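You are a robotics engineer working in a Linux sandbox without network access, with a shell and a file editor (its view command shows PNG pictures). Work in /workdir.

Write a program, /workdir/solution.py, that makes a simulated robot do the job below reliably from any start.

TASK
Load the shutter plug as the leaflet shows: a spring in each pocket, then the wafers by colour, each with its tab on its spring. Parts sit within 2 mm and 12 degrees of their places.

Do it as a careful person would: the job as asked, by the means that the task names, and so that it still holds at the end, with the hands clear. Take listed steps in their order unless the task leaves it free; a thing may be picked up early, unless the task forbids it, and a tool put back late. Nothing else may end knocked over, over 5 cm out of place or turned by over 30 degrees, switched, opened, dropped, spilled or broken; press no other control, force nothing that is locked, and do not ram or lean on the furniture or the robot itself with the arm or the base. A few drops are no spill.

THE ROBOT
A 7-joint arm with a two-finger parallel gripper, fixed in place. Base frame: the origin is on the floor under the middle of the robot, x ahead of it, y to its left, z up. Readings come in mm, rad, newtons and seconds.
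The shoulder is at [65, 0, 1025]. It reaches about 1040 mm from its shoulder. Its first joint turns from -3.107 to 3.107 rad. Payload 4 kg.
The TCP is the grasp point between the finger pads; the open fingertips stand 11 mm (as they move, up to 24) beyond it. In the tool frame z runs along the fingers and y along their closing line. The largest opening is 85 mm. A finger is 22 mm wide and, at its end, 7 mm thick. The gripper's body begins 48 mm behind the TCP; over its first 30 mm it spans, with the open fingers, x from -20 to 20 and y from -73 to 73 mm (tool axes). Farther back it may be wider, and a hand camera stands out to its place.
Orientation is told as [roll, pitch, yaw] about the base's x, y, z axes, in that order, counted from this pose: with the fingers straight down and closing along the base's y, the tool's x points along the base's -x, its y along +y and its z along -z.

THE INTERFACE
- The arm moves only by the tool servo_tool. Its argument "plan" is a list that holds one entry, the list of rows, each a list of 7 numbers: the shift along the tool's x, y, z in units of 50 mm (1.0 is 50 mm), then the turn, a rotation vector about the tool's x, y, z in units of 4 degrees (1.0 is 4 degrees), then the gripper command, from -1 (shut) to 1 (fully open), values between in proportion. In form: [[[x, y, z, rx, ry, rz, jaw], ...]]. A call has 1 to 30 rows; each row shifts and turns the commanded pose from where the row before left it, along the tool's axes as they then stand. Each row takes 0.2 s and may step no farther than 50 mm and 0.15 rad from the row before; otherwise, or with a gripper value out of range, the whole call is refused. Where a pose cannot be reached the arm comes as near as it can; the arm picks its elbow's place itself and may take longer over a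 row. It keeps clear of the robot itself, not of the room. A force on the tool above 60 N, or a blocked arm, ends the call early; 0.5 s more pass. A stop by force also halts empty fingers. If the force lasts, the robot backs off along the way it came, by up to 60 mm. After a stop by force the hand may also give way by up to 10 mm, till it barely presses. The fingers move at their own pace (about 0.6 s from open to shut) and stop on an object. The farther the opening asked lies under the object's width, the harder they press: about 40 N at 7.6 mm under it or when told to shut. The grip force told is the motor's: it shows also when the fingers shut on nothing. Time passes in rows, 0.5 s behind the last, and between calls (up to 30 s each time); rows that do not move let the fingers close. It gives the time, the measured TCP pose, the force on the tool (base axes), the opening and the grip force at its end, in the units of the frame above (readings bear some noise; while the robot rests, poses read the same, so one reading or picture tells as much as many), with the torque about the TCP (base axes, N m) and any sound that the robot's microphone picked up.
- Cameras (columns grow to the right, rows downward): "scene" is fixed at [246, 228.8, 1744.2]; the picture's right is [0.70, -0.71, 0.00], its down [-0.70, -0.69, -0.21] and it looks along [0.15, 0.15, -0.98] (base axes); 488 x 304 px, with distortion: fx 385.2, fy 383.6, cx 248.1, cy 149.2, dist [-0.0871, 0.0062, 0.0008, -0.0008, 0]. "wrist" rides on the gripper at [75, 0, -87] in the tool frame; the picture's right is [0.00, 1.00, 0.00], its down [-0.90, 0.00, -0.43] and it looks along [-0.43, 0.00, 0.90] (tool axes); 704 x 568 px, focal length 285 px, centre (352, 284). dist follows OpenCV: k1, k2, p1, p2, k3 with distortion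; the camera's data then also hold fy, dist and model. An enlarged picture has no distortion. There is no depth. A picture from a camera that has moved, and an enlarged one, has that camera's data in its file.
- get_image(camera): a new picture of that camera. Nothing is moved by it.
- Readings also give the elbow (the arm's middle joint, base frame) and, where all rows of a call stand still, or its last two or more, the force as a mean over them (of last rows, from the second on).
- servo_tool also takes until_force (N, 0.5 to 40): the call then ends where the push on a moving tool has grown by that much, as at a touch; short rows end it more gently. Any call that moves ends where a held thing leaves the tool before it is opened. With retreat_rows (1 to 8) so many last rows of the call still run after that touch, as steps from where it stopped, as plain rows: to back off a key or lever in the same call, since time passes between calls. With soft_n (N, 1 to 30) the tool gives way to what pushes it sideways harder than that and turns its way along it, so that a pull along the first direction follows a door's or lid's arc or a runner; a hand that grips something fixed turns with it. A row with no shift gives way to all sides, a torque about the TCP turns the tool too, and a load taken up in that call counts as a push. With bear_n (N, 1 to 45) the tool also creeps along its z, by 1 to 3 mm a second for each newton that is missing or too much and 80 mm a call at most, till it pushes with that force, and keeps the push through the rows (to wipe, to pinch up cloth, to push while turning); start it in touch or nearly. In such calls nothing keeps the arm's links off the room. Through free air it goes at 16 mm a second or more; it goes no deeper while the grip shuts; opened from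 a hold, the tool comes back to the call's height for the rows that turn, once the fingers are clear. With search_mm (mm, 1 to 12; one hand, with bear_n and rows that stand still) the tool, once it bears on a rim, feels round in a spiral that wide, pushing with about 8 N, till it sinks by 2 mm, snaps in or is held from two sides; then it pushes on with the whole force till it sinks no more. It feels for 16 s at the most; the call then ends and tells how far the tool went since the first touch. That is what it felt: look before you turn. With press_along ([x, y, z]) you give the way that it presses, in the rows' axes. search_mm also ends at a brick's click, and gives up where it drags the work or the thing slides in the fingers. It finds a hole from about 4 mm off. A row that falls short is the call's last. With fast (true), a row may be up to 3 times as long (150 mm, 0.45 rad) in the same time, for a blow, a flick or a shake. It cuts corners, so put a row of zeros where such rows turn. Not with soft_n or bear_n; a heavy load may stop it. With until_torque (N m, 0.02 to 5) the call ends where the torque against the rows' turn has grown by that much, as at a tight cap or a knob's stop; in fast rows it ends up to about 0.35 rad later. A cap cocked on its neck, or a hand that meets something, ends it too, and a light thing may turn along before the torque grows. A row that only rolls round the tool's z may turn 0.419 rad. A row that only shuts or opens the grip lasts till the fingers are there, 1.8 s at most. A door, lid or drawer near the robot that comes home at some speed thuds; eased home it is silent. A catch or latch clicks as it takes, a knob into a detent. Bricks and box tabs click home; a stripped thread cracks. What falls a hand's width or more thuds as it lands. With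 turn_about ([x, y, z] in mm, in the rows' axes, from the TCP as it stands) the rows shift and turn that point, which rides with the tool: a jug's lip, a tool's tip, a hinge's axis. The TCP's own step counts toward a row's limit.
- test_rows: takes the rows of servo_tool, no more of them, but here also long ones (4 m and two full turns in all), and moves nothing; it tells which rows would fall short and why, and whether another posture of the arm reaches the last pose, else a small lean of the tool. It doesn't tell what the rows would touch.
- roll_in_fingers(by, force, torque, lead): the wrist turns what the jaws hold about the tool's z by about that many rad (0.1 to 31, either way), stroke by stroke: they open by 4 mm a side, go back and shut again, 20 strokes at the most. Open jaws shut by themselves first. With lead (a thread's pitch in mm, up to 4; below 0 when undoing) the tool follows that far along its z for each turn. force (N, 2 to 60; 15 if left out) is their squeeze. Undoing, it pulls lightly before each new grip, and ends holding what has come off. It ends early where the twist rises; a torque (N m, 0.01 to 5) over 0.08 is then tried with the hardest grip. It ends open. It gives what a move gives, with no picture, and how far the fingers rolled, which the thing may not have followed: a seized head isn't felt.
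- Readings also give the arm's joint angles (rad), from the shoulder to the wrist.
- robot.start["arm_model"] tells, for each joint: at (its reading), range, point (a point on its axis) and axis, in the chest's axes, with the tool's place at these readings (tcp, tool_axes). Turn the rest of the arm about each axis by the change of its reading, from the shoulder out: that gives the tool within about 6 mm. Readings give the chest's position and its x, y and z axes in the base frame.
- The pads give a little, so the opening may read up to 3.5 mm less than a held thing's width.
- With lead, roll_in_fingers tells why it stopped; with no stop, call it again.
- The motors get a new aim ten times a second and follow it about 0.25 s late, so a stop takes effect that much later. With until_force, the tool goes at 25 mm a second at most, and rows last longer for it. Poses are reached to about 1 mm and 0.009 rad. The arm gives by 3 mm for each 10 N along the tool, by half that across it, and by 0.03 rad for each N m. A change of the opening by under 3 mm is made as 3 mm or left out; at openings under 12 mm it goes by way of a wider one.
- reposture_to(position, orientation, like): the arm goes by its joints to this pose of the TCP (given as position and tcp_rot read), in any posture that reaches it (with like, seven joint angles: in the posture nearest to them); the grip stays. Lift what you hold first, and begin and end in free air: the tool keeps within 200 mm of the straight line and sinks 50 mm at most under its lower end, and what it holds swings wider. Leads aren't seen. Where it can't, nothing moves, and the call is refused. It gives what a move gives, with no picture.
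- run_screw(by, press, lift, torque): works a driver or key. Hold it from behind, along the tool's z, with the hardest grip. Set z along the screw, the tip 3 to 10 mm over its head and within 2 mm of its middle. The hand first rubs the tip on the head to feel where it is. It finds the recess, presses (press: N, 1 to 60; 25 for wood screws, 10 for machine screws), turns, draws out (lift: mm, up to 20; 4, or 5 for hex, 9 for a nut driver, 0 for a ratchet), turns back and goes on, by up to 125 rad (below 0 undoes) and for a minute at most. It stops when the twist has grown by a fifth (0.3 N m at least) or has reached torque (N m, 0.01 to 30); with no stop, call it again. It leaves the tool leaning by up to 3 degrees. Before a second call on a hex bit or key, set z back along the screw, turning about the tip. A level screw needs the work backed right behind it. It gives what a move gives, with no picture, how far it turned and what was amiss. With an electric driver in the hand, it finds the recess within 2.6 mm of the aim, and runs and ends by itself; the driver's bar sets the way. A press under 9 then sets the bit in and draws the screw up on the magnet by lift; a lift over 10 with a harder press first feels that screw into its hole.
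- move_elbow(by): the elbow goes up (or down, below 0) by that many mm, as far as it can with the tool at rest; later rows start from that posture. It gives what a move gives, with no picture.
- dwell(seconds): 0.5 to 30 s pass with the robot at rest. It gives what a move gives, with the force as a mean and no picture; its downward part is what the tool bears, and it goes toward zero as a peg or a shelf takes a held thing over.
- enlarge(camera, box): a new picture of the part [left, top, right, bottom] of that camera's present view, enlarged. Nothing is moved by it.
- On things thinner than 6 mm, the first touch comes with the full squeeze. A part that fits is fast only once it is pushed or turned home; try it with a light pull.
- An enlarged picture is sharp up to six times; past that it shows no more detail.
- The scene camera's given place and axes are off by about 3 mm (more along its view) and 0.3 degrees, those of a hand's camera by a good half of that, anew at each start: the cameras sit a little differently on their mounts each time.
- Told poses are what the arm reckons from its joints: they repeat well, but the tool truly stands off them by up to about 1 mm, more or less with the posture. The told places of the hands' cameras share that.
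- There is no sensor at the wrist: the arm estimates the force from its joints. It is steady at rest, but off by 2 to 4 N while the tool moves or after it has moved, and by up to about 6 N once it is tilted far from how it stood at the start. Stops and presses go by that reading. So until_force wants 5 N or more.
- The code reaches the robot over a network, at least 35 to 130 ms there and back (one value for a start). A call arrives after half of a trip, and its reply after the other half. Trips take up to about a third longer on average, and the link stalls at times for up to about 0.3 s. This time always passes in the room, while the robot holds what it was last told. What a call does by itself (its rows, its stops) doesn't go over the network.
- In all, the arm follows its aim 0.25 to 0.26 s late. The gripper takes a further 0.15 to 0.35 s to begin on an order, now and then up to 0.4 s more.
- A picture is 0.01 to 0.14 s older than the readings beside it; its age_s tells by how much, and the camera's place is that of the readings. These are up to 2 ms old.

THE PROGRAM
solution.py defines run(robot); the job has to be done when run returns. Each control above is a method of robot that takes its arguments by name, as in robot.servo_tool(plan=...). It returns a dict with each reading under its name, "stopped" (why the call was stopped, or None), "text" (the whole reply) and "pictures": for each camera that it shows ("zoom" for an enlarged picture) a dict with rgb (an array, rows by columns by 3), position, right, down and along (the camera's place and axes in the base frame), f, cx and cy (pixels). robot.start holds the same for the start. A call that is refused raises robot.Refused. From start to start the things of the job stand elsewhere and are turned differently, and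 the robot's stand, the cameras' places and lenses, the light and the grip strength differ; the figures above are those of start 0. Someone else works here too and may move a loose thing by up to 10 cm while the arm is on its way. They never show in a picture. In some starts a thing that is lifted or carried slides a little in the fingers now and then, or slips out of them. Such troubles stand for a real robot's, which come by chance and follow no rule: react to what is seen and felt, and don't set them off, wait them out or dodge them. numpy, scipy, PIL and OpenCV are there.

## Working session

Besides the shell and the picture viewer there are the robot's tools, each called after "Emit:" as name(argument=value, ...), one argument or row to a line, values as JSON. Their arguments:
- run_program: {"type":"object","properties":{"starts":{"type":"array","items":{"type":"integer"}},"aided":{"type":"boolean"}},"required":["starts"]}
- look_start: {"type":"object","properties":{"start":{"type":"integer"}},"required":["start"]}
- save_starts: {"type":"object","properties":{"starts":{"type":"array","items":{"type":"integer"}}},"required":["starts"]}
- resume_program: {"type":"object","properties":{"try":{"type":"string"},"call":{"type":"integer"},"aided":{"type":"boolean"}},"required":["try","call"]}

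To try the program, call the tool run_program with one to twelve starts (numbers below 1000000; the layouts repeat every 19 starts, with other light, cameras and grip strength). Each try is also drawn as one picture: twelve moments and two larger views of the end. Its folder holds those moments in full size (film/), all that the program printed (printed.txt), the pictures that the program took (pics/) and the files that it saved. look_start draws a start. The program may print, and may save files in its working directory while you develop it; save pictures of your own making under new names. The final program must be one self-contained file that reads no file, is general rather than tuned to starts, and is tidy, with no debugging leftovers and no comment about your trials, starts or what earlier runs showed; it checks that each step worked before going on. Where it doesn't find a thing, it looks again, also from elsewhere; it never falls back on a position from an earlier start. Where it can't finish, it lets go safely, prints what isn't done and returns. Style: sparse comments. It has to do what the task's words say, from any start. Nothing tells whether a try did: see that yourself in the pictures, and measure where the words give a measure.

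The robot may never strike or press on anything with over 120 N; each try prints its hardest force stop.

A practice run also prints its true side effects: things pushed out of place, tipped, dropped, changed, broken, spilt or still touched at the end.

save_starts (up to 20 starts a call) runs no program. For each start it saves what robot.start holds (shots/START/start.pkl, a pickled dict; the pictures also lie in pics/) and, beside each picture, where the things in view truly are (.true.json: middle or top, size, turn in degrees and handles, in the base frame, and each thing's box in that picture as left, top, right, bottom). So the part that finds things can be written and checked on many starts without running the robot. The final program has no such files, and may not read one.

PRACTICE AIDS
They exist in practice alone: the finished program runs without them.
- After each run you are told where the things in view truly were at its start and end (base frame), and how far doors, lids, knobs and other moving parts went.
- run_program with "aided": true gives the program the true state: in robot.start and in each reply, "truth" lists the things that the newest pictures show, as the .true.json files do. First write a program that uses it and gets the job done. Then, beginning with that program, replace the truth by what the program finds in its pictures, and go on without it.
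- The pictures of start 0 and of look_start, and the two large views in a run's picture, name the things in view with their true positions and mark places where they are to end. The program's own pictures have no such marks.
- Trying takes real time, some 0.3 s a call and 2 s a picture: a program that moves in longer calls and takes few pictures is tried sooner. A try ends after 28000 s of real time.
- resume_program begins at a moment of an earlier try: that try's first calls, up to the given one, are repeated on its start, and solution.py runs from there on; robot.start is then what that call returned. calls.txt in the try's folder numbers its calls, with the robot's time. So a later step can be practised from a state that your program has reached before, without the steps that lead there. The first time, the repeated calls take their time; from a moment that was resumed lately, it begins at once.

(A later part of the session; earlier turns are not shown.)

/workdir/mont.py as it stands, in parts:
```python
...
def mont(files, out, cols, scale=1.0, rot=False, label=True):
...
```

```bash
cd /workdir && ./build.sh final && cp solution.py final_091.py && rm -rf src_091 && cp -r src src_091 && awk 'length>120' solution.py | wc -l && grep -nE "log\(|tag\(|#D|truth|open\(" solution.py | head; python3 -m pyflakes solution.py 2>/dev/null | head; cat src/a_head.py
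```

```text
1824 solution.py
0
87:    img = np.log((view.grey if light is None else light) + 12)
203:    return np.log((rgb[..., 0] + 4) / (rgb[..., 2] + 4))
247:    green = np.uint8(128 + 100 * np.log((flat.rgb[..., 1] + 4) / (flat.rgb[..., 0] + 4)).clip(-1, 1))
286:    _, cell, yaw = best_turn(-np.log(flat.grey + 12), slot_pattern, range(0, 180, 3), 24, flat.res,
319:        green = np.log((rgb[..., 1] + 4) / (rgb[..., 0] + 4) * self.neutral[0] / self.neutral[1])
357:    img = np.log(blur(flat.rgb[..., 2], 0.8) + 12)
396:    img = np.log(flat.grey + 12)
471:    r, g, b = np.log((np.asarray(rgb) + 3) / (np.asarray(neutral) + 3))
481:    bright = np.log((flat.rgb + 8) / (neutral + 8)).max(2).clip(0, 0.4)
502:    tab *= np.log((ends + 8) / (neutral + 8)).max() < 0.35
"""Loads the shutter plug: six springs into the pockets, then six wafers by colour."""
from itertools import product

import cv2
import numpy as np
from scipy.ndimage import distance_transform_edt, gaussian_filter1d, map_coordinates
from scipy.optimize import least_squares
from scipy.spatial import cKDTree
from scipy.spatial.transform import Rotation as Rot

FLIP = np.diag([-1.0, 1.0, -1.0])
UP = np.array([0.0, 0.0, 1.0])
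CAM_AT = np.array([75.1, 0.0, -87.9])
CAM_AXES = np.array([[0, 1, 0], [-0.9025, 0, -0.4307], [-0.4307, 0, 0.9025]]).T
TIP = 24.0


def rz(deg):
    return Rot.from_euler('z', deg, degrees=True).as_matrix()


def down(yaw, lean=0.0):
    return rz(yaw) @ FLIP @ Rot.from_euler('y', lean, degrees=True).as_matrix()


def wrap(deg):
    return (deg + 180) % 360 - 180


def unit(v):
    return v / np.linalg.norm(v, axis=-1, keepdims=True)


def blur(img, sigma):
    return cv2.GaussianBlur(img, (0, 0), sigma)


class View:
    """A picture with its camera's place."""

    def __init__(self, pic, at, axes):
        self.rgb = pic['rgb'].astype(np.float32)
        self.grey = self.rgb.mean(2)
        self.f = np.array([pic['f'], pic.get('fy', pic['f'])])
        self.c = np.array([pic['cx'], pic['cy']]) - 0.5
        self.at, self.axes = np.asarray(at, float), axes

    def px(self, points):
        q = (np.asarray(points) - self.at) @ self.axes
        return self.c + self.f * q[..., :2] / np.maximum(q[..., 2:], 1e-3)

    def ray(self, uv):
        return self.axes @ np.append((np.asarray(uv) - self.c) / self.f, 1.0)

    def lift(self, point, z):
        """The point at height z on the line of sight through the given one."""
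        return self.at + (point - self.at) * (z - self.at[2]) / (point[2] - self.at[2])

    def sample(self, points, img=None):
        uv = self.px(points).astype(np.float32)
        return cv2.remap(self.rgb if img is None else img, uv[..., 0], uv[..., 1], cv2.INTER_LINEAR,
                         borderMode=cv2.BORDER_REPLICATE)

    def inside(self, points, margin=0):
        uv = self.px(points)
        return ((uv >= margin) & (uv < np.array(self.grey.shape[::-1]) - 1 - margin)).all(-1)


def edge_offsets(img, uv, normal, span):
    """Where brightness rises most steeply along each normal, and how steeply."""
    t = np.arange(-span, span + 0.01, 0.5)
    line = uv[:, None] + normal[:, None] * t[None, :, None]
    side = normal[:, None, ::-1] * [-1, 1]
    profile = np.mean([map_coordinates(img, (line + k * side).T[::-1], order=1, mode='nearest').T
                       for k in (-2, -1, 0, 1, 2)], axis=0)
    rise = gaussian_filter1d(profile, 2, axis=1, order=1, mode='nearest') * 2
    k, i = np.clip(rise.argmax(1), 1, len(t) - 2), np.arange(len(uv))
    a, b, c = rise[i, k - 1], rise[i, k], rise[i, k + 1]
    return t[k] + 0.5 * np.clip(0.5 * (a - c) / np.minimum(a - 2 * b + c, -1e-9), -1, 1), b


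def fit_edges(view, model, x, reach, stiff=0.0, light=None):
    """Fits model(x) -> (edge points, steps toward their bright side); x[:3] is a shift.

    Returns x and the share of the points that lie on an edge.
    """
    img = np.log((view.grey if light is None else light) + 12)

    def shown(x):
        points, steps = model(x)
        uv = view.px(points)
        return uv, unit(view.px(points + 0.02 * steps) - uv)

    x = np.array(x, float)
    if reach:
        gy, gx = (np.clip(g, -0.04, 0.04) for g in np.gradient(blur(img, 2.5)))
        uv, normal = shown(x)
        shifts = np.mgrid[-reach:reach + 1:3, -reach:reach + 1:3].reshape(2, -1).T
        u, v = np.clip(uv.round().astype(int) + shifts[:, None], 0, np.array(img.shape[::-1]) - 1).T
        best = shifts[(gx[v, u].T @ normal[:, 0] + gy[v, u].T @ normal[:, 1]).argmax()]
        depth = (model(x)[0].mean(0) - view.at) @ view.axes[:, 2]
        x[:3] += view.axes[:, :2] @ (best / view.f) * depth
    start = x.copy()
    for span in (9, 5, 3):
        uv, normal = shown(x)
        off, rise = edge_offsets(img, uv, normal, span)
        seen = (rise > 0.015) & view.inside(model(x)[0], 3)
        if seen.sum() < 12:
            return x, 0.0
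        goal = uv + normal * off[:, None]
        misfit = lambda x: ((view.px(model(x)[0]) - goal) * normal).sum(1)[seen]
        x = least_squares(lambda x: np.append(misfit(x), stiff * (x - start)), x, loss='cauchy', f_scale=0.7).x
    return x, float((abs(misfit(x)) < 1.2).sum() / len(seen))


def find_mount(pic):
    """The hand camera's true place in the tool frame, from the side faces of the shut fingers."""
    rows = []
    for s in (-1, 1):
        rows += [(s * 5.7, z, -s, 0) for z in np.arange(-11, 6, 0.5)]
        rows += [(s * 5.7, z, s, 0) for z in np.arange(14, 20, 0.5)]
        rows += [(s * y, -13.35, 0, 1) for y in np.arange(1.6, 5.3, 0.2)]
        rows += [(s * y, 20.7, 0, 1) for y in np.arange(0.02, 0.5, 0.025)]
    rows = np.array(rows)
    points, steps = np.insert(rows[:, :2], 0, 11, axis=1), np.insert(rows[:, 2:], 0, 0, axis=1)
    model = lambda x: (points * [1, 1 + x[3] / 5.7, 1] + x[:3], steps)
    view = View(pic, CAM_AT, CAM_AXES)
    x, share = max((fit_edges(view, model, [-d / 2, 0, d, 0], 90) for d in range(-6, 7, 3)), key=lambda fit: fit[1])
    return CAM_AT - x[:3], share


PITCH, PLUG_R, POCKET_Y, AXIS_HEIGHT, SPRING_TOP = 6.5, 11.0, 7.8, 36.0, 10.2


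def side_of(slot):
    return 1 if slot % 2 == 0 else -1


def slot_edges(slots, pockets):
    """Rims of these slots and pockets in the plug's frame: x from the blue end, y to the first pocket."""
    rows = []
    for slot in slots:
        x, s = (slot - 2.5) * PITCH, side_of(slot)
        for y in np.arange(-5.5, 5.3, 0.5):
            rows.append((x - s * 1.3, s * y, -s, 0))
            if abs(y) > 3.9:
                rows.append((x + s * 1.3, s * y, s, 0))
        rows += [(x + d, -s * 6.05, 0, -s) for d in (-0.7, -0.35, 0, 0.35, 0.7)]
    for slot in pockets:
        x, s = (slot - 2.5) * PITCH, side_of(slot)
        for a in np.radians(np.arange(-130, 131, 10)):
            rows.append((x + 2.3 * np.sin(a), s * (POCKET_Y + 2.3 * np.cos(a)), np.sin(a), s * np.cos(a)))
    x, y, nx, ny = np.array(rows).T
    z = np.sqrt(PLUG_R ** 2 - y ** 2)
    return np.stack([x, y, z], 1), np.stack([nx, ny, -ny * y / z], 1)


def fit_plug(view, centre, yaw, reach, slots=range(6), pockets=range(6), level=False):
    """(centre, yaw, share of its rims that fit) of the plug; if level, its height and yaw are kept as given."""
    points, steps = slot_edges(slots, pockets)
    facing = (unit(points * [0, 1, 1]) * unit((view.at - centre) @ rz(yaw))).sum(1) > 0.3
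    points, steps, start = points[facing], steps[facing], np.append(centre, yaw)
    pose = lambda x: np.append(x[:2], start[2:]) if level else x
    model = lambda x: (points @ rz(x[3]).T + x[:3], steps @ rz(x[3]).T)
    x, share = fit_edges(view, lambda x: model(pose(x)), start, reach)
    return pose(x)[:3], pose(x)[3], share
```

Emit:
run_program(
  starts=[9000,9001,9002,9003,9004,9005,9006,9007,9008,9009,9010,9011],
)

```text
start 9000: the program ran to its end; ended at 1265 s after 777 calls; force stops 0; side effects: none; picture: runs/091_start9000/film.png
truly, at the start (base frame, mm): spring holder middle [283.0, 488.0, 750.0], turned -45.0 degrees; shutter plug middle [424.0, 389.0, 776.0], turned -45.0 degrees
truly, at the end (base frame, mm): wafer spring middle [411.0, 391.0, 778.0], turned 73.0 degrees; copper wafer middle [431.0, 384.0, 778.0], turned -45.0 degrees; wafer spring middle [435.0, 388.0, 778.0], turned 80.0 degrees; brass wafer middle [434.0, 377.0, 778.0], turned 135.0 degrees; wafer spring middle [429.0, 372.0, 778.0], turned -55.0 degrees; steel wafer middle [425.0, 386.0, 778.0], turned 135.0 degrees; wafer spring middle [427.0, 398.0, 778.0], turned 152.0 degrees; steel wafer middle [422.0, 393.0, 778.0], turned -45.0 degrees; wafer spring middle [420.0, 382.0, 778.0], turned 161.0 degrees; copper wafer middle [413.0, 402.0, 778.0], turned -45.0 degrees; wafer spring middle [417.0, 407.0, 778.0], turned -2.0 degrees; brass wafer middle [415.0, 396.0, 778.0], turned 135.0 degrees; shutter plug middle [423.0, 389.0, 776.0], turned -45.0 degrees; wafer holder middle [567.0, 249.0, 749.0], turned -76.0 degrees; spring holder middle [283.0, 488.0, 750.0], turned -45.0 degrees; leaflet middle [611.0, 517.0, 873.0], turned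 -48.0 degrees
Trying again: stopped in row 4: the held thing left the tool; the commanded pose is now the measured one
Trying again: stopped in row 4: the held thing left the tool; the commanded pose is now the measured one
Trying again: the fingers do not hold the wafer
Trying again: the fingers do not hold the wafer
Trying again: the fingers do not hold the wafer
Trying again: stopped in row 4: the held thing left the tool; the commanded pose is now the measured one
Done: six springs and six wafers are in.

start 9001: the program ran to its end; ended at 819 s after 483 calls; force stops 0; side effects: none; picture: runs/091_start9001/film.png
truly, at the start (base frame, mm): spring holder middle [319.0, 456.0, 750.0], turned -45.0 degrees; shutter plug middle [460.0, 354.0, 776.0], turned -45.0 degrees; wafer holder middle [440.0, 221.0, 749.0], turned -29.0 degrees
truly, at the end (base frame, mm): wafer spring middle [456.0, 346.0, 778.0], turned -158.0 degrees; copper wafer middle [467.0, 348.0, 779.0], turned -45.0 degrees; wafer spring middle [465.0, 337.0, 778.0], turned -59.0 degrees; brass wafer middle [470.0, 342.0, 778.0], turned 135.0 degrees; wafer spring middle [472.0, 353.0, 778.0], turned -90.0 degrees; steel wafer middle [461.0, 351.0, 778.0], turned 135.0 degrees; wafer spring middle [447.0, 355.0, 778.0], turned 30.0 degrees; steel wafer middle [458.0, 358.0, 778.0], turned -45.0 degrees; wafer spring middle [462.0, 362.0, 778.0], turned 153.0 degrees; copper wafer middle [449.0, 367.0, 778.0], turned -45.0 degrees; wafer spring middle [453.0, 371.0, 778.0], turned -96.0 degrees; brass wafer middle [451.0, 360.0, 778.0], turned 135.0 degrees; wafer holder middle [442.0, 220.0, 749.0], turned -29.0 degrees; shutter plug middle [459.0, 354.0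, 776.0], turned -45.0 degrees; spring holder middle [319.0, 456.0, 750.0], turned -45.0 degrees; leaflet middle [584.0, 556.0, 873.0], turned -43.0 degrees
Done: six springs and six wafers are in.

start 9002: the program ran to its end; ended at 713 s after 426 calls; force stops 0; side effects: none; picture: runs/091_start9002/film.png
truly, at the start (base frame, mm): wafer spring middle [245.0, 435.0, 746.0], turned -101.0 degrees; copper wafer middle [494.0, 129.0, 763.0], turned -31.0 degrees; wafer spring middle [227.0, 418.0, 746.0], turned -177.0 degrees; wafer spring middle [337.0, 493.0, 746.0], turned 49.0 degrees; copper wafer middle [470.0, 144.0, 763.0], turned -31.0 degrees; brass wafer middle [374.0, 202.0, 763.0], turned -31.0 degrees; wafer holder middle [433.0, 164.0, 749.0], turned -31.0 degrees; shutter plug middle [460.0, 354.0, 776.0], turned -45.0 degrees
truly, at the end (base frame, mm): wafer spring middle [472.0, 352.0, 778.0], turned -97.0 degrees; copper wafer middle [467.0, 348.0, 778.0], turned -45.0 degrees; wafer spring middle [447.0, 355.0, 778.0], turned -178.0 degrees; brass wafer middle [470.0, 341.0, 779.0], turned 134.0 degrees; wafer spring middle [454.0, 371.0, 778.0], turned 63.0 degrees; steel wafer middle [461.0, 350.0, 778.0], turned 135.0 degrees; wafer spring middle [463.0, 362.0, 778.0], turned 150.0 degrees; steel wafer middle [458.0, 357.0, 778.0], turned -45.0 degrees; wafer spring middle [466.0, 337.0, 778.0], turned -92.0 degrees; copper wafer middle [449.0, 366.0, 778.0], turned -45.0 degrees; wafer spring middle [456.0, 346.0, 778.0], turned 167.0 degrees; brass wafer middle [452.0, 359.0, 778.0], turned 135.0 degrees; wafer holder middle [433.0, 164.0, 749.0], turned -31.0 degrees; shutter plug middle [460.0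, 353.0, 776.0], turned -45.0 degrees; leaflet middle [551.0, 513.0, 873.0], turned -48.0 degrees; spring holder middle [318.0, 453.0, 750.0], turned -45.0 degrees
Done: six springs and six wafers are in.

start 9003: the program ran to its end; ended at 867 s after 503 calls; force stops 0; side effects: none; picture: runs/091_start9003/film.png
truly, at the start (base frame, mm): copper wafer middle [715.0, 322.0, 763.0], turned -43.0 degrees; brass wafer middle [634.0, 398.0, 763.0], turned -43.0 degrees; steel wafer middle [674.0, 360.0, 763.0], turned -43.0 degrees; steel wafer middle [654.0, 379.0, 763.0], turned -43.0 degrees; copper wafer middle [695.0, 341.0, 763.0], turned -43.0 degrees; brass wafer middle [613.0, 417.0, 763.0], turned -43.0 degrees; spring holder middle [309.0, 372.0, 750.0], turned -41.0 degrees; shutter plug middle [460.0, 424.0, 776.0], turned -45.0 degrees
truly, at the end (base frame, mm): wafer spring middle [472.0, 423.0, 778.0], turned 120.0 degrees; copper wafer middle [467.0, 419.0, 779.0], turned -43.0 degrees; wafer spring middle [447.0, 425.0, 778.0], turned 120.0 degrees; brass wafer middle [470.0, 412.0, 778.0], turned 135.0 degrees; wafer spring middle [456.0, 417.0, 778.0], turned 98.0 degrees; steel wafer middle [461.0, 421.0, 778.0], turned 135.0 degrees; wafer spring middle [463.0, 432.0, 778.0], turned -69.0 degrees; steel wafer middle [458.0, 428.0, 778.0], turned -45.0 degrees; wafer spring middle [454.0, 441.0, 778.0], turned -101.0 degrees; copper wafer middle [449.0, 437.0, 778.0], turned -45.0 degrees; wafer spring middle [465.0, 408.0, 778.0], turned -146.0 degrees; brass wafer middle [451.0, 431.0, 778.0], turned 135.0 degrees; shutter plug middle [460.0, 424.0, 776.0], turned -45.0 degrees; spring holder middle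 [309.0, 372.0, 750.0], turned -41.0 degrees; wafer holder middle [664.0, 368.0, 749.0], turned -43.0 degrees
Done: six springs and six wafers are in.

start 9004: the program ran to its end; ended at 743 s after 427 calls; force stops 0; side effects: none; picture: runs/091_start9004/film.png
truly, at the start (base frame, mm): copper wafer middle [736.0, 263.0, 763.0], turned -26.0 degrees; brass wafer middle [635.0, 313.0, 763.0], turned -26.0 degrees; steel wafer middle [685.0, 288.0, 763.0], turned -26.0 degrees; steel wafer middle [660.0, 300.0, 763.0], turned -26.0 degrees; copper wafer middle [711.0, 276.0, 763.0], turned -26.0 degrees; brass wafer middle [610.0, 325.0, 763.0], turned -26.0 degrees; spring holder middle [389.0, 523.0, 750.0], turned -45.0 degrees; shutter plug middle [530.0, 424.0, 776.0], turned -45.0 degrees
truly, at the end (base frame, mm): wafer spring middle [527.0, 416.0, 778.0], turned 80.0 degrees; copper wafer middle [538.0, 418.0, 779.0], turned -45.0 degrees; wafer spring middle [518.0, 426.0, 778.0], turned 149.0 degrees; brass wafer middle [541.0, 412.0, 778.0], turned 136.0 degrees; wafer spring middle [543.0, 423.0, 778.0], turned 12.0 degrees; steel wafer middle [532.0, 421.0, 778.0], turned 135.0 degrees; wafer spring middle [534.0, 432.0, 778.0], turned 120.0 degrees; steel wafer middle [529.0, 428.0, 779.0], turned -45.0 degrees; wafer spring middle [536.0, 408.0, 778.0], turned -131.0 degrees; copper wafer middle [520.0, 437.0, 779.0], turned -45.0 degrees; brass wafer middle [522.0, 430.0, 778.0], turned 135.0 degrees; shutter plug middle [531.0, 424.0, 776.0], turned -45.0 degrees; wafer holder middle [672.0, 293.0, 749.0], turned -26.0 degrees; spring holder middle [389.0, 523.0, 750.0], turned -45.0 degrees
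Done: six springs and six wafers are in.

start 9005: the program ran to its end; ended at 756 s after 447 calls; force stops 0; side effects: none; picture: runs/091_start9005/film.png
truly, at the start (base frame, mm): 
truly, at the end (base frame, mm): wafer spring middle [465.0, 479.0, 778.0], turned -106.0 degrees; copper wafer middle [467.0, 489.0, 778.0], turned -45.0 degrees; wafer spring middle [447.0, 497.0, 778.0], turned 153.0 degrees; brass wafer middle [470.0, 483.0, 778.0], turned 135.0 degrees; wafer spring middle [463.0, 503.0, 778.0], turned 146.0 degrees; steel wafer middle [460.0, 492.0, 778.0], turned 135.0 degrees; wafer spring middle [453.0, 512.0, 778.0], turned -159.0 degrees; steel wafer middle [458.0, 499.0, 778.0], turned -45.0 degrees; wafer spring middle [471.0, 494.0, 778.0], turned 127.0 degrees; copper wafer middle [448.0, 508.0, 778.0], turned -44.0 degrees; wafer spring middle [456.0, 488.0, 778.0], turned -43.0 degrees; brass wafer middle [451.0, 501.0, 778.0], turned 136.0 degrees; shutter plug middle [459.0, 495.0, 776.0], turned -45.0 degrees; wafer holder middle [506.0, 306.0, 749.0], turned -28.0 degrees; spring holder middle [318.0, 594.0, 750.0], turned -45.0 degrees; leaflet middle [706.0, 607.0, 873.0], turned -58.0 degrees
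Done: six springs and six wafers are in.

start 9006: the program ran to its end; ended at 745 s after 431 calls; force stops 0; side effects: none; picture: runs/091_start9006/film.png
truly, at the start (base frame, mm): wafer spring middle [293.0, 652.0, 746.0], turned -99.0 degrees; copper wafer middle [648.0, 185.0, 763.0], turned -56.0 degrees; wafer spring middle [334.0, 623.0, 746.0], turned 161.0 degrees; brass wafer middle [585.0, 278.0, 763.0], turned -56.0 degrees; steel wafer middle [617.0, 232.0, 763.0], turned -56.0 degrees; steel wafer middle [601.0, 255.0, 763.0], turned -56.0 degrees; copper wafer middle [632.0, 209.0, 763.0], turned -56.0 degrees; shutter plug middle [460.0, 424.0, 776.0], turned -45.0 degrees; wafer holder middle [608.0, 243.0, 749.0], turned -56.0 degrees
truly, at the end (base frame, mm): wafer spring middle [456.0, 416.0, 778.0], turned -87.0 degrees; copper wafer middle [467.0, 418.0, 778.0], turned -45.0 degrees; wafer spring middle [466.0, 407.0, 778.0], turned 167.0 degrees; brass wafer middle [470.0, 412.0, 778.0], turned 135.0 degrees; wafer spring middle [447.0, 425.0, 778.0], turned -156.0 degrees; steel wafer middle [461.0, 421.0, 778.0], turned 135.0 degrees; wafer spring middle [454.0, 441.0, 778.0], turned 98.0 degrees; steel wafer middle [458.0, 427.0, 778.0], turned -45.0 degrees; wafer spring middle [472.0, 422.0, 778.0], turned -71.0 degrees; copper wafer middle [449.0, 436.0, 778.0], turned -45.0 degrees; wafer spring middle [463.0, 432.0, 778.0], turned 138.0 degrees; brass wafer middle [452.0, 430.0, 778.0], turned 135.0 degrees; shutter plug middle [460.0, 424.0, 776.0], turned -45.0 degrees; wafer holder middle [608.0, 243.0, 749.0], turned -56.0 degrees; spring holder middle [318.0, 523.0, 750.0], turned -45.0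 degrees; leaflet middle [679.0, 510.0, 873.0], turned -48.0 degrees
Done: six springs and six wafers are in.

start 9007: the program ran to its end; ended at 711 s after 437 calls; force stops 0; side effects: none; picture: runs/091_start9007/film.png
truly, at the start (base frame, mm): wafer spring middle [228.0, 544.0, 746.0], turned -117.0 degrees; copper wafer middle [538.0, 178.0, 763.0], turned -65.0 degrees; wafer spring middle [227.0, 479.0, 746.0], turned 126.0 degrees; brass wafer middle [490.0, 280.0, 763.0], turned -65.0 degrees; wafer spring middle [279.0, 439.0, 746.0], turned -84.0 degrees; steel wafer middle [514.0, 229.0, 763.0], turned -65.0 degrees; steel wafer middle [502.0, 254.0, 763.0], turned -65.0 degrees; copper wafer middle [526.0, 204.0, 763.0], turned -65.0 degrees; wafer holder middle [507.0, 241.0, 749.0], turned -65.0 degrees; shutter plug middle [460.0, 424.0, 776.0], turned -45.0 degrees; spring holder middle [318.0, 523.0, 750.0], turned -45.0 degrees
truly, at the end (base frame, mm): wafer spring middle [463.0, 432.0, 778.0], turned -119.0 degrees; copper wafer middle [467.0, 418.0, 778.0], turned -44.0 degrees; wafer spring middle [472.0, 423.0, 778.0], turned 124.0 degrees; brass wafer middle [470.0, 412.0, 778.0], turned 135.0 degrees; wafer spring middle [456.0, 417.0, 778.0], turned -90.0 degrees; steel wafer middle [461.0, 421.0, 778.0], turned 135.0 degrees; wafer spring middle [454.0, 441.0, 778.0], turned 170.0 degrees; steel wafer middle [458.0, 427.0, 778.0], turned -45.0 degrees; wafer spring middle [447.0, 425.0, 778.0], turned 169.0 degrees; copper wafer middle [449.0, 437.0, 778.0], turned -45.0 degrees; wafer spring middle [466.0, 407.0, 778.0], turned -89.0 degrees; brass wafer middle [452.0, 430.0, 778.0], turned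 135.0 degrees; shutter plug middle [460.0, 424.0, 776.0], turned -45.0 degrees; wafer holder middle [506.0, 241.0, 749.0], turned -65.0 degrees; spring holder middle [318.0, 523.0, 750.0], turned -45.0 degrees; leaflet middle [656.0, 551.0, 873.0], turned -28.0 degrees
Done: six springs and six wafers are in.

start 9008: the program ran to its end; ended at 835 s after 484 calls; force stops 0; side effects: none; picture: runs/091_start9008/film.png
truly, at the start (base frame, mm): shutter plug middle [495.0, 460.0, 776.0], turned -45.0 degrees; spring holder middle [354.0, 559.0, 750.0], turned -45.0 degrees
truly, at the end (base frame, mm): wafer spring middle [507.0, 458.0, 778.0], turned 112.0 degrees; copper wafer middle [503.0, 453.0, 778.0], turned -45.0 degrees; wafer spring middle [501.0, 442.0, 778.0], turned 1.0 degrees; brass wafer middle [505.0, 447.0, 778.0], turned 135.0 degrees; wafer spring middle [483.0, 460.0, 778.0], turned 1.0 degrees; steel wafer middle [496.0, 456.0, 778.0], turned 135.0 degrees; wafer spring middle [498.0, 467.0, 778.0], turned -119.0 degrees; steel wafer middle [494.0, 462.0, 778.0], turned -45.0 degrees; wafer spring middle [489.0, 476.0, 778.0], turned -163.0 degrees; copper wafer middle [484.0, 472.0, 778.0], turned -45.0 degrees; wafer spring middle [492.0, 452.0, 778.0], turned 60.0 degrees; brass wafer middle [487.0, 465.0, 778.0], turned 135.0 degrees; shutter plug middle [495.0, 459.0, 776.0], turned -45.0 degrees; wafer holder middle [656.0, 334.0, 749.0], turned -69.0 degrees; spring holder middle [354.0, 559.0, 750.0], turned -45.0 degrees
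Trying again: stopped in row 4: the held thing left the tool; the commanded pose is now the measured one
Done: six springs and six wafers are in.

start 9009: the program ran to its end; ended at 683 s after 415 calls; force stops 0; side effects: none; picture: runs/091_start9009/film.png
truly, at the start (base frame, mm): copper wafer middle [599.0, 186.0, 763.0], turned -27.0 degrees; brass wafer middle [499.0, 237.0, 763.0], turned -27.0 degrees; steel wafer middle [549.0, 212.0, 763.0], turned -27.0 degrees; steel wafer middle [524.0, 224.0, 763.0], turned -27.0 degrees; copper wafer middle [574.0, 199.0, 763.0], turned -27.0 degrees; brass wafer middle [474.0, 249.0, 763.0], turned -27.0 degrees; spring holder middle [389.0, 453.0, 750.0], turned -45.0 degrees
truly, at the end (base frame, mm): wafer spring middle [517.0, 356.0, 778.0], turned -58.0 degrees; copper wafer middle [537.0, 349.0, 779.0], turned -46.0 degrees; wafer spring middle [533.0, 362.0, 778.0], turned -131.0 degrees; brass wafer middle [539.0, 342.0, 778.0], turned 135.0 degrees; wafer spring middle [541.0, 353.0, 778.0], turned 47.0 degrees; steel wafer middle [530.0, 351.0, 778.0], turned 135.0 degrees; wafer spring middle [535.0, 338.0, 778.0], turned 150.0 degrees; steel wafer middle [528.0, 358.0, 778.0], turned -45.0 degrees; wafer spring middle [526.0, 347.0, 778.0], turned -41.0 degrees; copper wafer middle [519.0, 367.0, 778.0], turned -45.0 degrees; wafer spring middle [523.0, 372.0, 778.0], turned -39.0 degrees; brass wafer middle [521.0, 361.0, 778.0], turned 135.0 degrees; wafer holder middle [534.0, 217.0, 749.0], turned -27.0 degrees; shutter plug middle [529.0, 354.0, 776.0], turned -45.0 degrees; spring holder middle [389.0, 453.0, 750.0], turned -45.0 degrees; leaflet middle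 [634.0, 573.0, 873.0], turned -52.0 degrees
Done: six springs and six wafers are in.

start 9010: the program ran to its end; ended at 695 s after 420 calls; force stops 0; side effects: none; picture: runs/091_start9010/film.png
truly, at the start (base frame, mm): brass wafer middle [413.0, 225.0, 763.0], turned -44.0 degrees; wafer spring middle [250.0, 409.0, 746.0], turned 146.0 degrees; brass wafer middle [393.0, 245.0, 763.0], turned -44.0 degrees; wafer holder middle [442.0, 195.0, 749.0], turned -44.0 degrees; shutter plug middle [460.0, 354.0, 776.0], turned -45.0 degrees
truly, at the end (base frame, mm): wafer spring middle [472.0, 352.0, 778.0], turned 123.0 degrees; copper wafer middle [467.0, 348.0, 778.0], turned -45.0 degrees; wafer spring middle [463.0, 361.0, 778.0], turned -146.0 degrees; brass wafer middle [470.0, 341.0, 778.0], turned 135.0 degrees; wafer spring middle [453.0, 371.0, 778.0], turned -120.0 degrees; steel wafer middle [461.0, 350.0, 778.0], turned 135.0 degrees; wafer spring middle [447.0, 355.0, 778.0], turned 145.0 degrees; steel wafer middle [458.0, 357.0, 778.0], turned -45.0 degrees; wafer spring middle [465.0, 337.0, 778.0], turned 89.0 degrees; copper wafer middle [449.0, 366.0, 778.0], turned -45.0 degrees; wafer spring middle [456.0, 346.0, 778.0], turned -95.0 degrees; brass wafer middle [452.0, 360.0, 778.0], turned 135.0 degrees; wafer holder middle [442.0, 195.0, 749.0], turned -44.0 degrees; shutter plug middle [460.0, 353.0, 776.0], turned -45.0 degrees; leaflet middle [559.0, 499.0, 873.0], turned -59.0 degrees; spring holder middle [305.0, 450.0, 750.0], turned -47.0 degrees
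Done: six springs and six wafers are in.

start 9011: the program ran to its end; ended at 905 s after 544 calls; force stops 0; side effects: none; picture: runs/091_start9011/film.png
truly, at the start (base frame, mm): copper wafer middle [696.0, 278.0, 763.0], turned -23.0 degrees
truly, at the end (base frame, mm): wafer spring middle [568.0, 468.0, 778.0], turned 1.0 degrees; copper wafer middle [573.0, 454.0, 778.0], turned -45.0 degrees; wafer spring middle [562.0, 452.0, 778.0], turned 59.0 degrees; brass wafer middle [576.0, 447.0, 778.0], turned 135.0 degrees; wafer spring middle [571.0, 443.0, 778.0], turned 33.0 degrees; steel wafer middle [567.0, 456.0, 778.0], turned 135.0 degrees; wafer spring middle [553.0, 461.0, 778.0], turned 122.0 degrees; steel wafer middle [564.0, 463.0, 778.0], turned -45.0 degrees; wafer spring middle [560.0, 477.0, 778.0], turned 23.0 degrees; copper wafer middle [555.0, 472.0, 778.0], turned -45.0 degrees; wafer spring middle [578.0, 459.0, 778.0], turned 65.0 degrees; brass wafer middle [558.0, 465.0, 778.0], turned 135.0 degrees; shutter plug middle [566.0, 459.0, 776.0], turned -45.0 degrees; wafer holder middle [631.0, 305.0, 749.0], turned -23.0 degrees; spring holder middle [424.0, 559.0, 750.0], turned -45.0 degrees
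Done: six springs and six wafers are in.
```

```bash
cd /workdir && cat mont.py fin.py; ls runs/091_start9004 runs/091_start9004/film; ls runs/091_start9004/pics | tail -8; cat runs/091_*/printed.txt | sed 's/stopped in row [0-9]*: //' | sort | uniq -c
```

```text
import sys, cv2, numpy as np
def mont(files, out, cols, scale=1.0, rot=False, label=True):
    ims=[cv2.imread(f) if isinstance(f,str) else f for f in files]
    if rot: ims=[np.ascontiguousarray(i[::-1,::-1]) for i in ims]
    ims=[cv2.resize(i,None,fx=scale,fy=scale,interpolation=cv2.INTER_AREA) for i in ims]
    h=max(i.shape[0] for i in ims); w=max(i.shape[1] for i in ims)
    W=np.zeros((h*((len(ims)+cols-1)//cols),w*cols,3),np.uint8)
    for k,i in enumerate(ims):
        if label and isinstance(files[k],str): cv2.putText(i,files[k].split('/')[-1][:-4],(3,14),0,0.5,(0,255,255),1)
        W[k//cols*h:k//cols*h+i.shape[0],k%cols*w:k%cols*w+i.shape[1]]=i
    cv2.imwrite(out,W)
if __name__=='__main__':
    mont(sys.argv[4:],sys.argv[1],int(sys.argv[2]),float(sys.argv[3]))
from off import *
import json
TOLD=np.array([75.,0,-87.])
def pic(d,n):
    f=glob.glob(f'{d}/pics/{n:03d}_*.png')[0]; c=json.load(open(f[:-4]+'.json')); c['rgb']=cv2.imread(f)[...,::-1]; return c
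def mount_of(d):
    return find_mount(pic(d,4))
def FV(d,n,mount):
    c=pic(d,n); axes=np.transpose([c['right'],c['down'],c['along']]); R=axes@CAM_AXES.T
    v=View(c,np.array(c['position'])+R@(mount-TOLD),axes); v.R=R; return v
runs/091_start9004:
calls.txt
film
film.png
pics
printed.txt
solution.py

runs/091_start9004/film:
00_0s.png
01_36s.png
02_62s.png
03_98s.png
04_141s.png
05_177s.png
06_251s.png
07_315s.png
08_434s.png
09_597s.png
10_663s.png
11_743s.png
440_zoom.json
440_zoom.png
451_zoom.json
451_zoom.png
473_zoom.json
473_zoom.png
476_zoom.json
476_zoom.png
     12 Done: six springs and six wafers are in.
      3 Trying again: the fingers do not hold the wafer
      4 Trying again: the held thing left the tool; the commanded pose is now the measured one
```

View /workdir/runs/091_start9004/film.png

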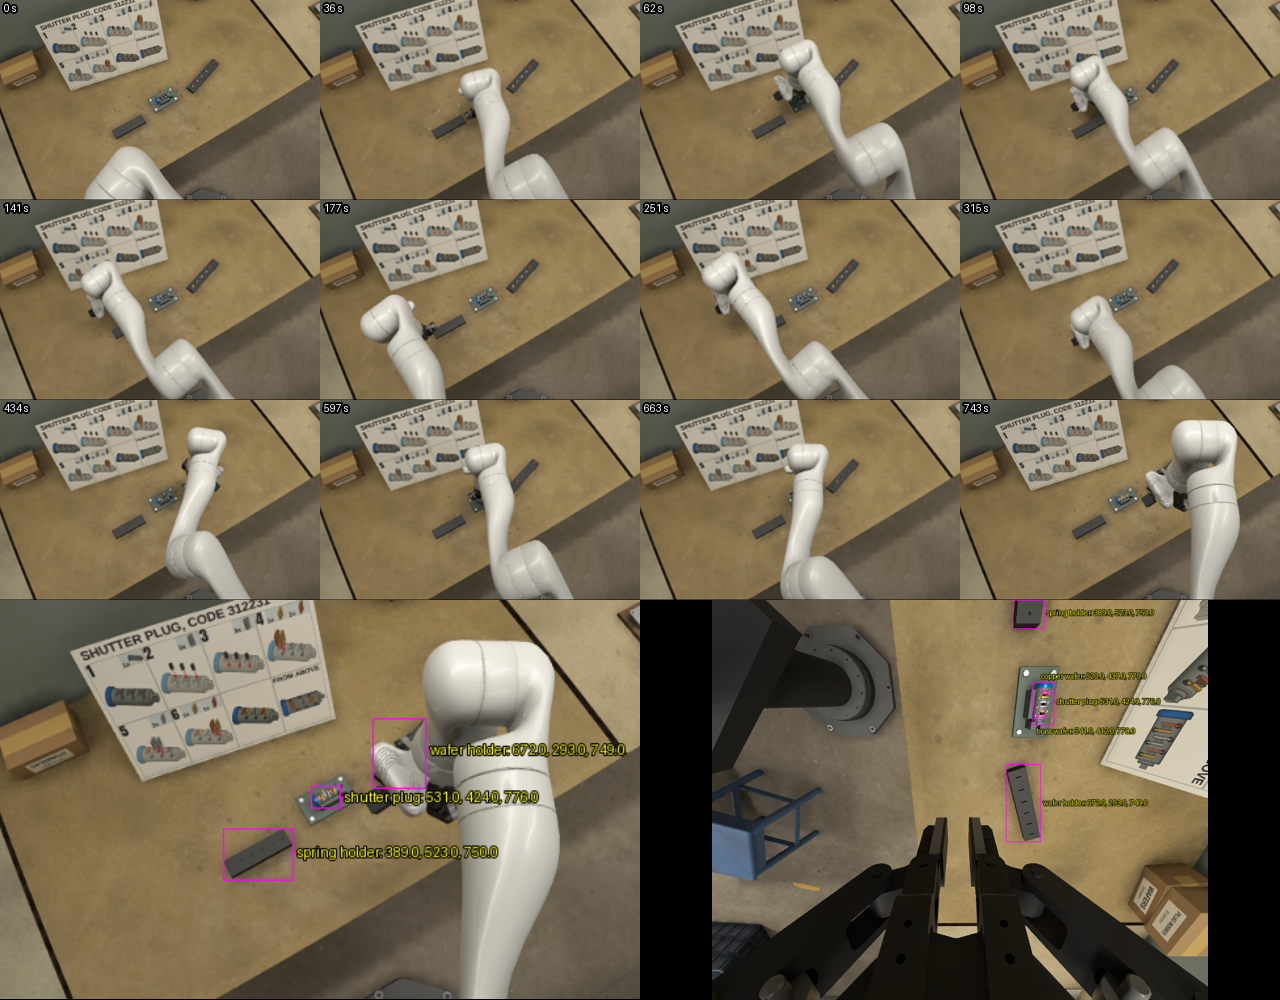

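```bash
cd /workdir && python3 -c "
import glob, mont, cv2
fs=[sorted(glob.glob(d+'/pics/*zoom*.png'))[-2] for d in sorted(glob.glob('runs/091_*'))]
ims=[]
for f in fs:
    i=cv2.imread(f); cv2.putText(i,f.split('/')[1][-4:],(5,40),0,1.2,(0,255,255),2); ims.append(i)
print(ims[0].shape)
mont.mont(ims,'/tmp/m.png',4,0.6)
fs=sorted(glob.glob('runs/091_start9004/pics/*zoom*.png'))[-6:]
mont.mont(fs,'/tmp/m2.png',3,0.8)
"
```

```text
(568, 704, 3)
```

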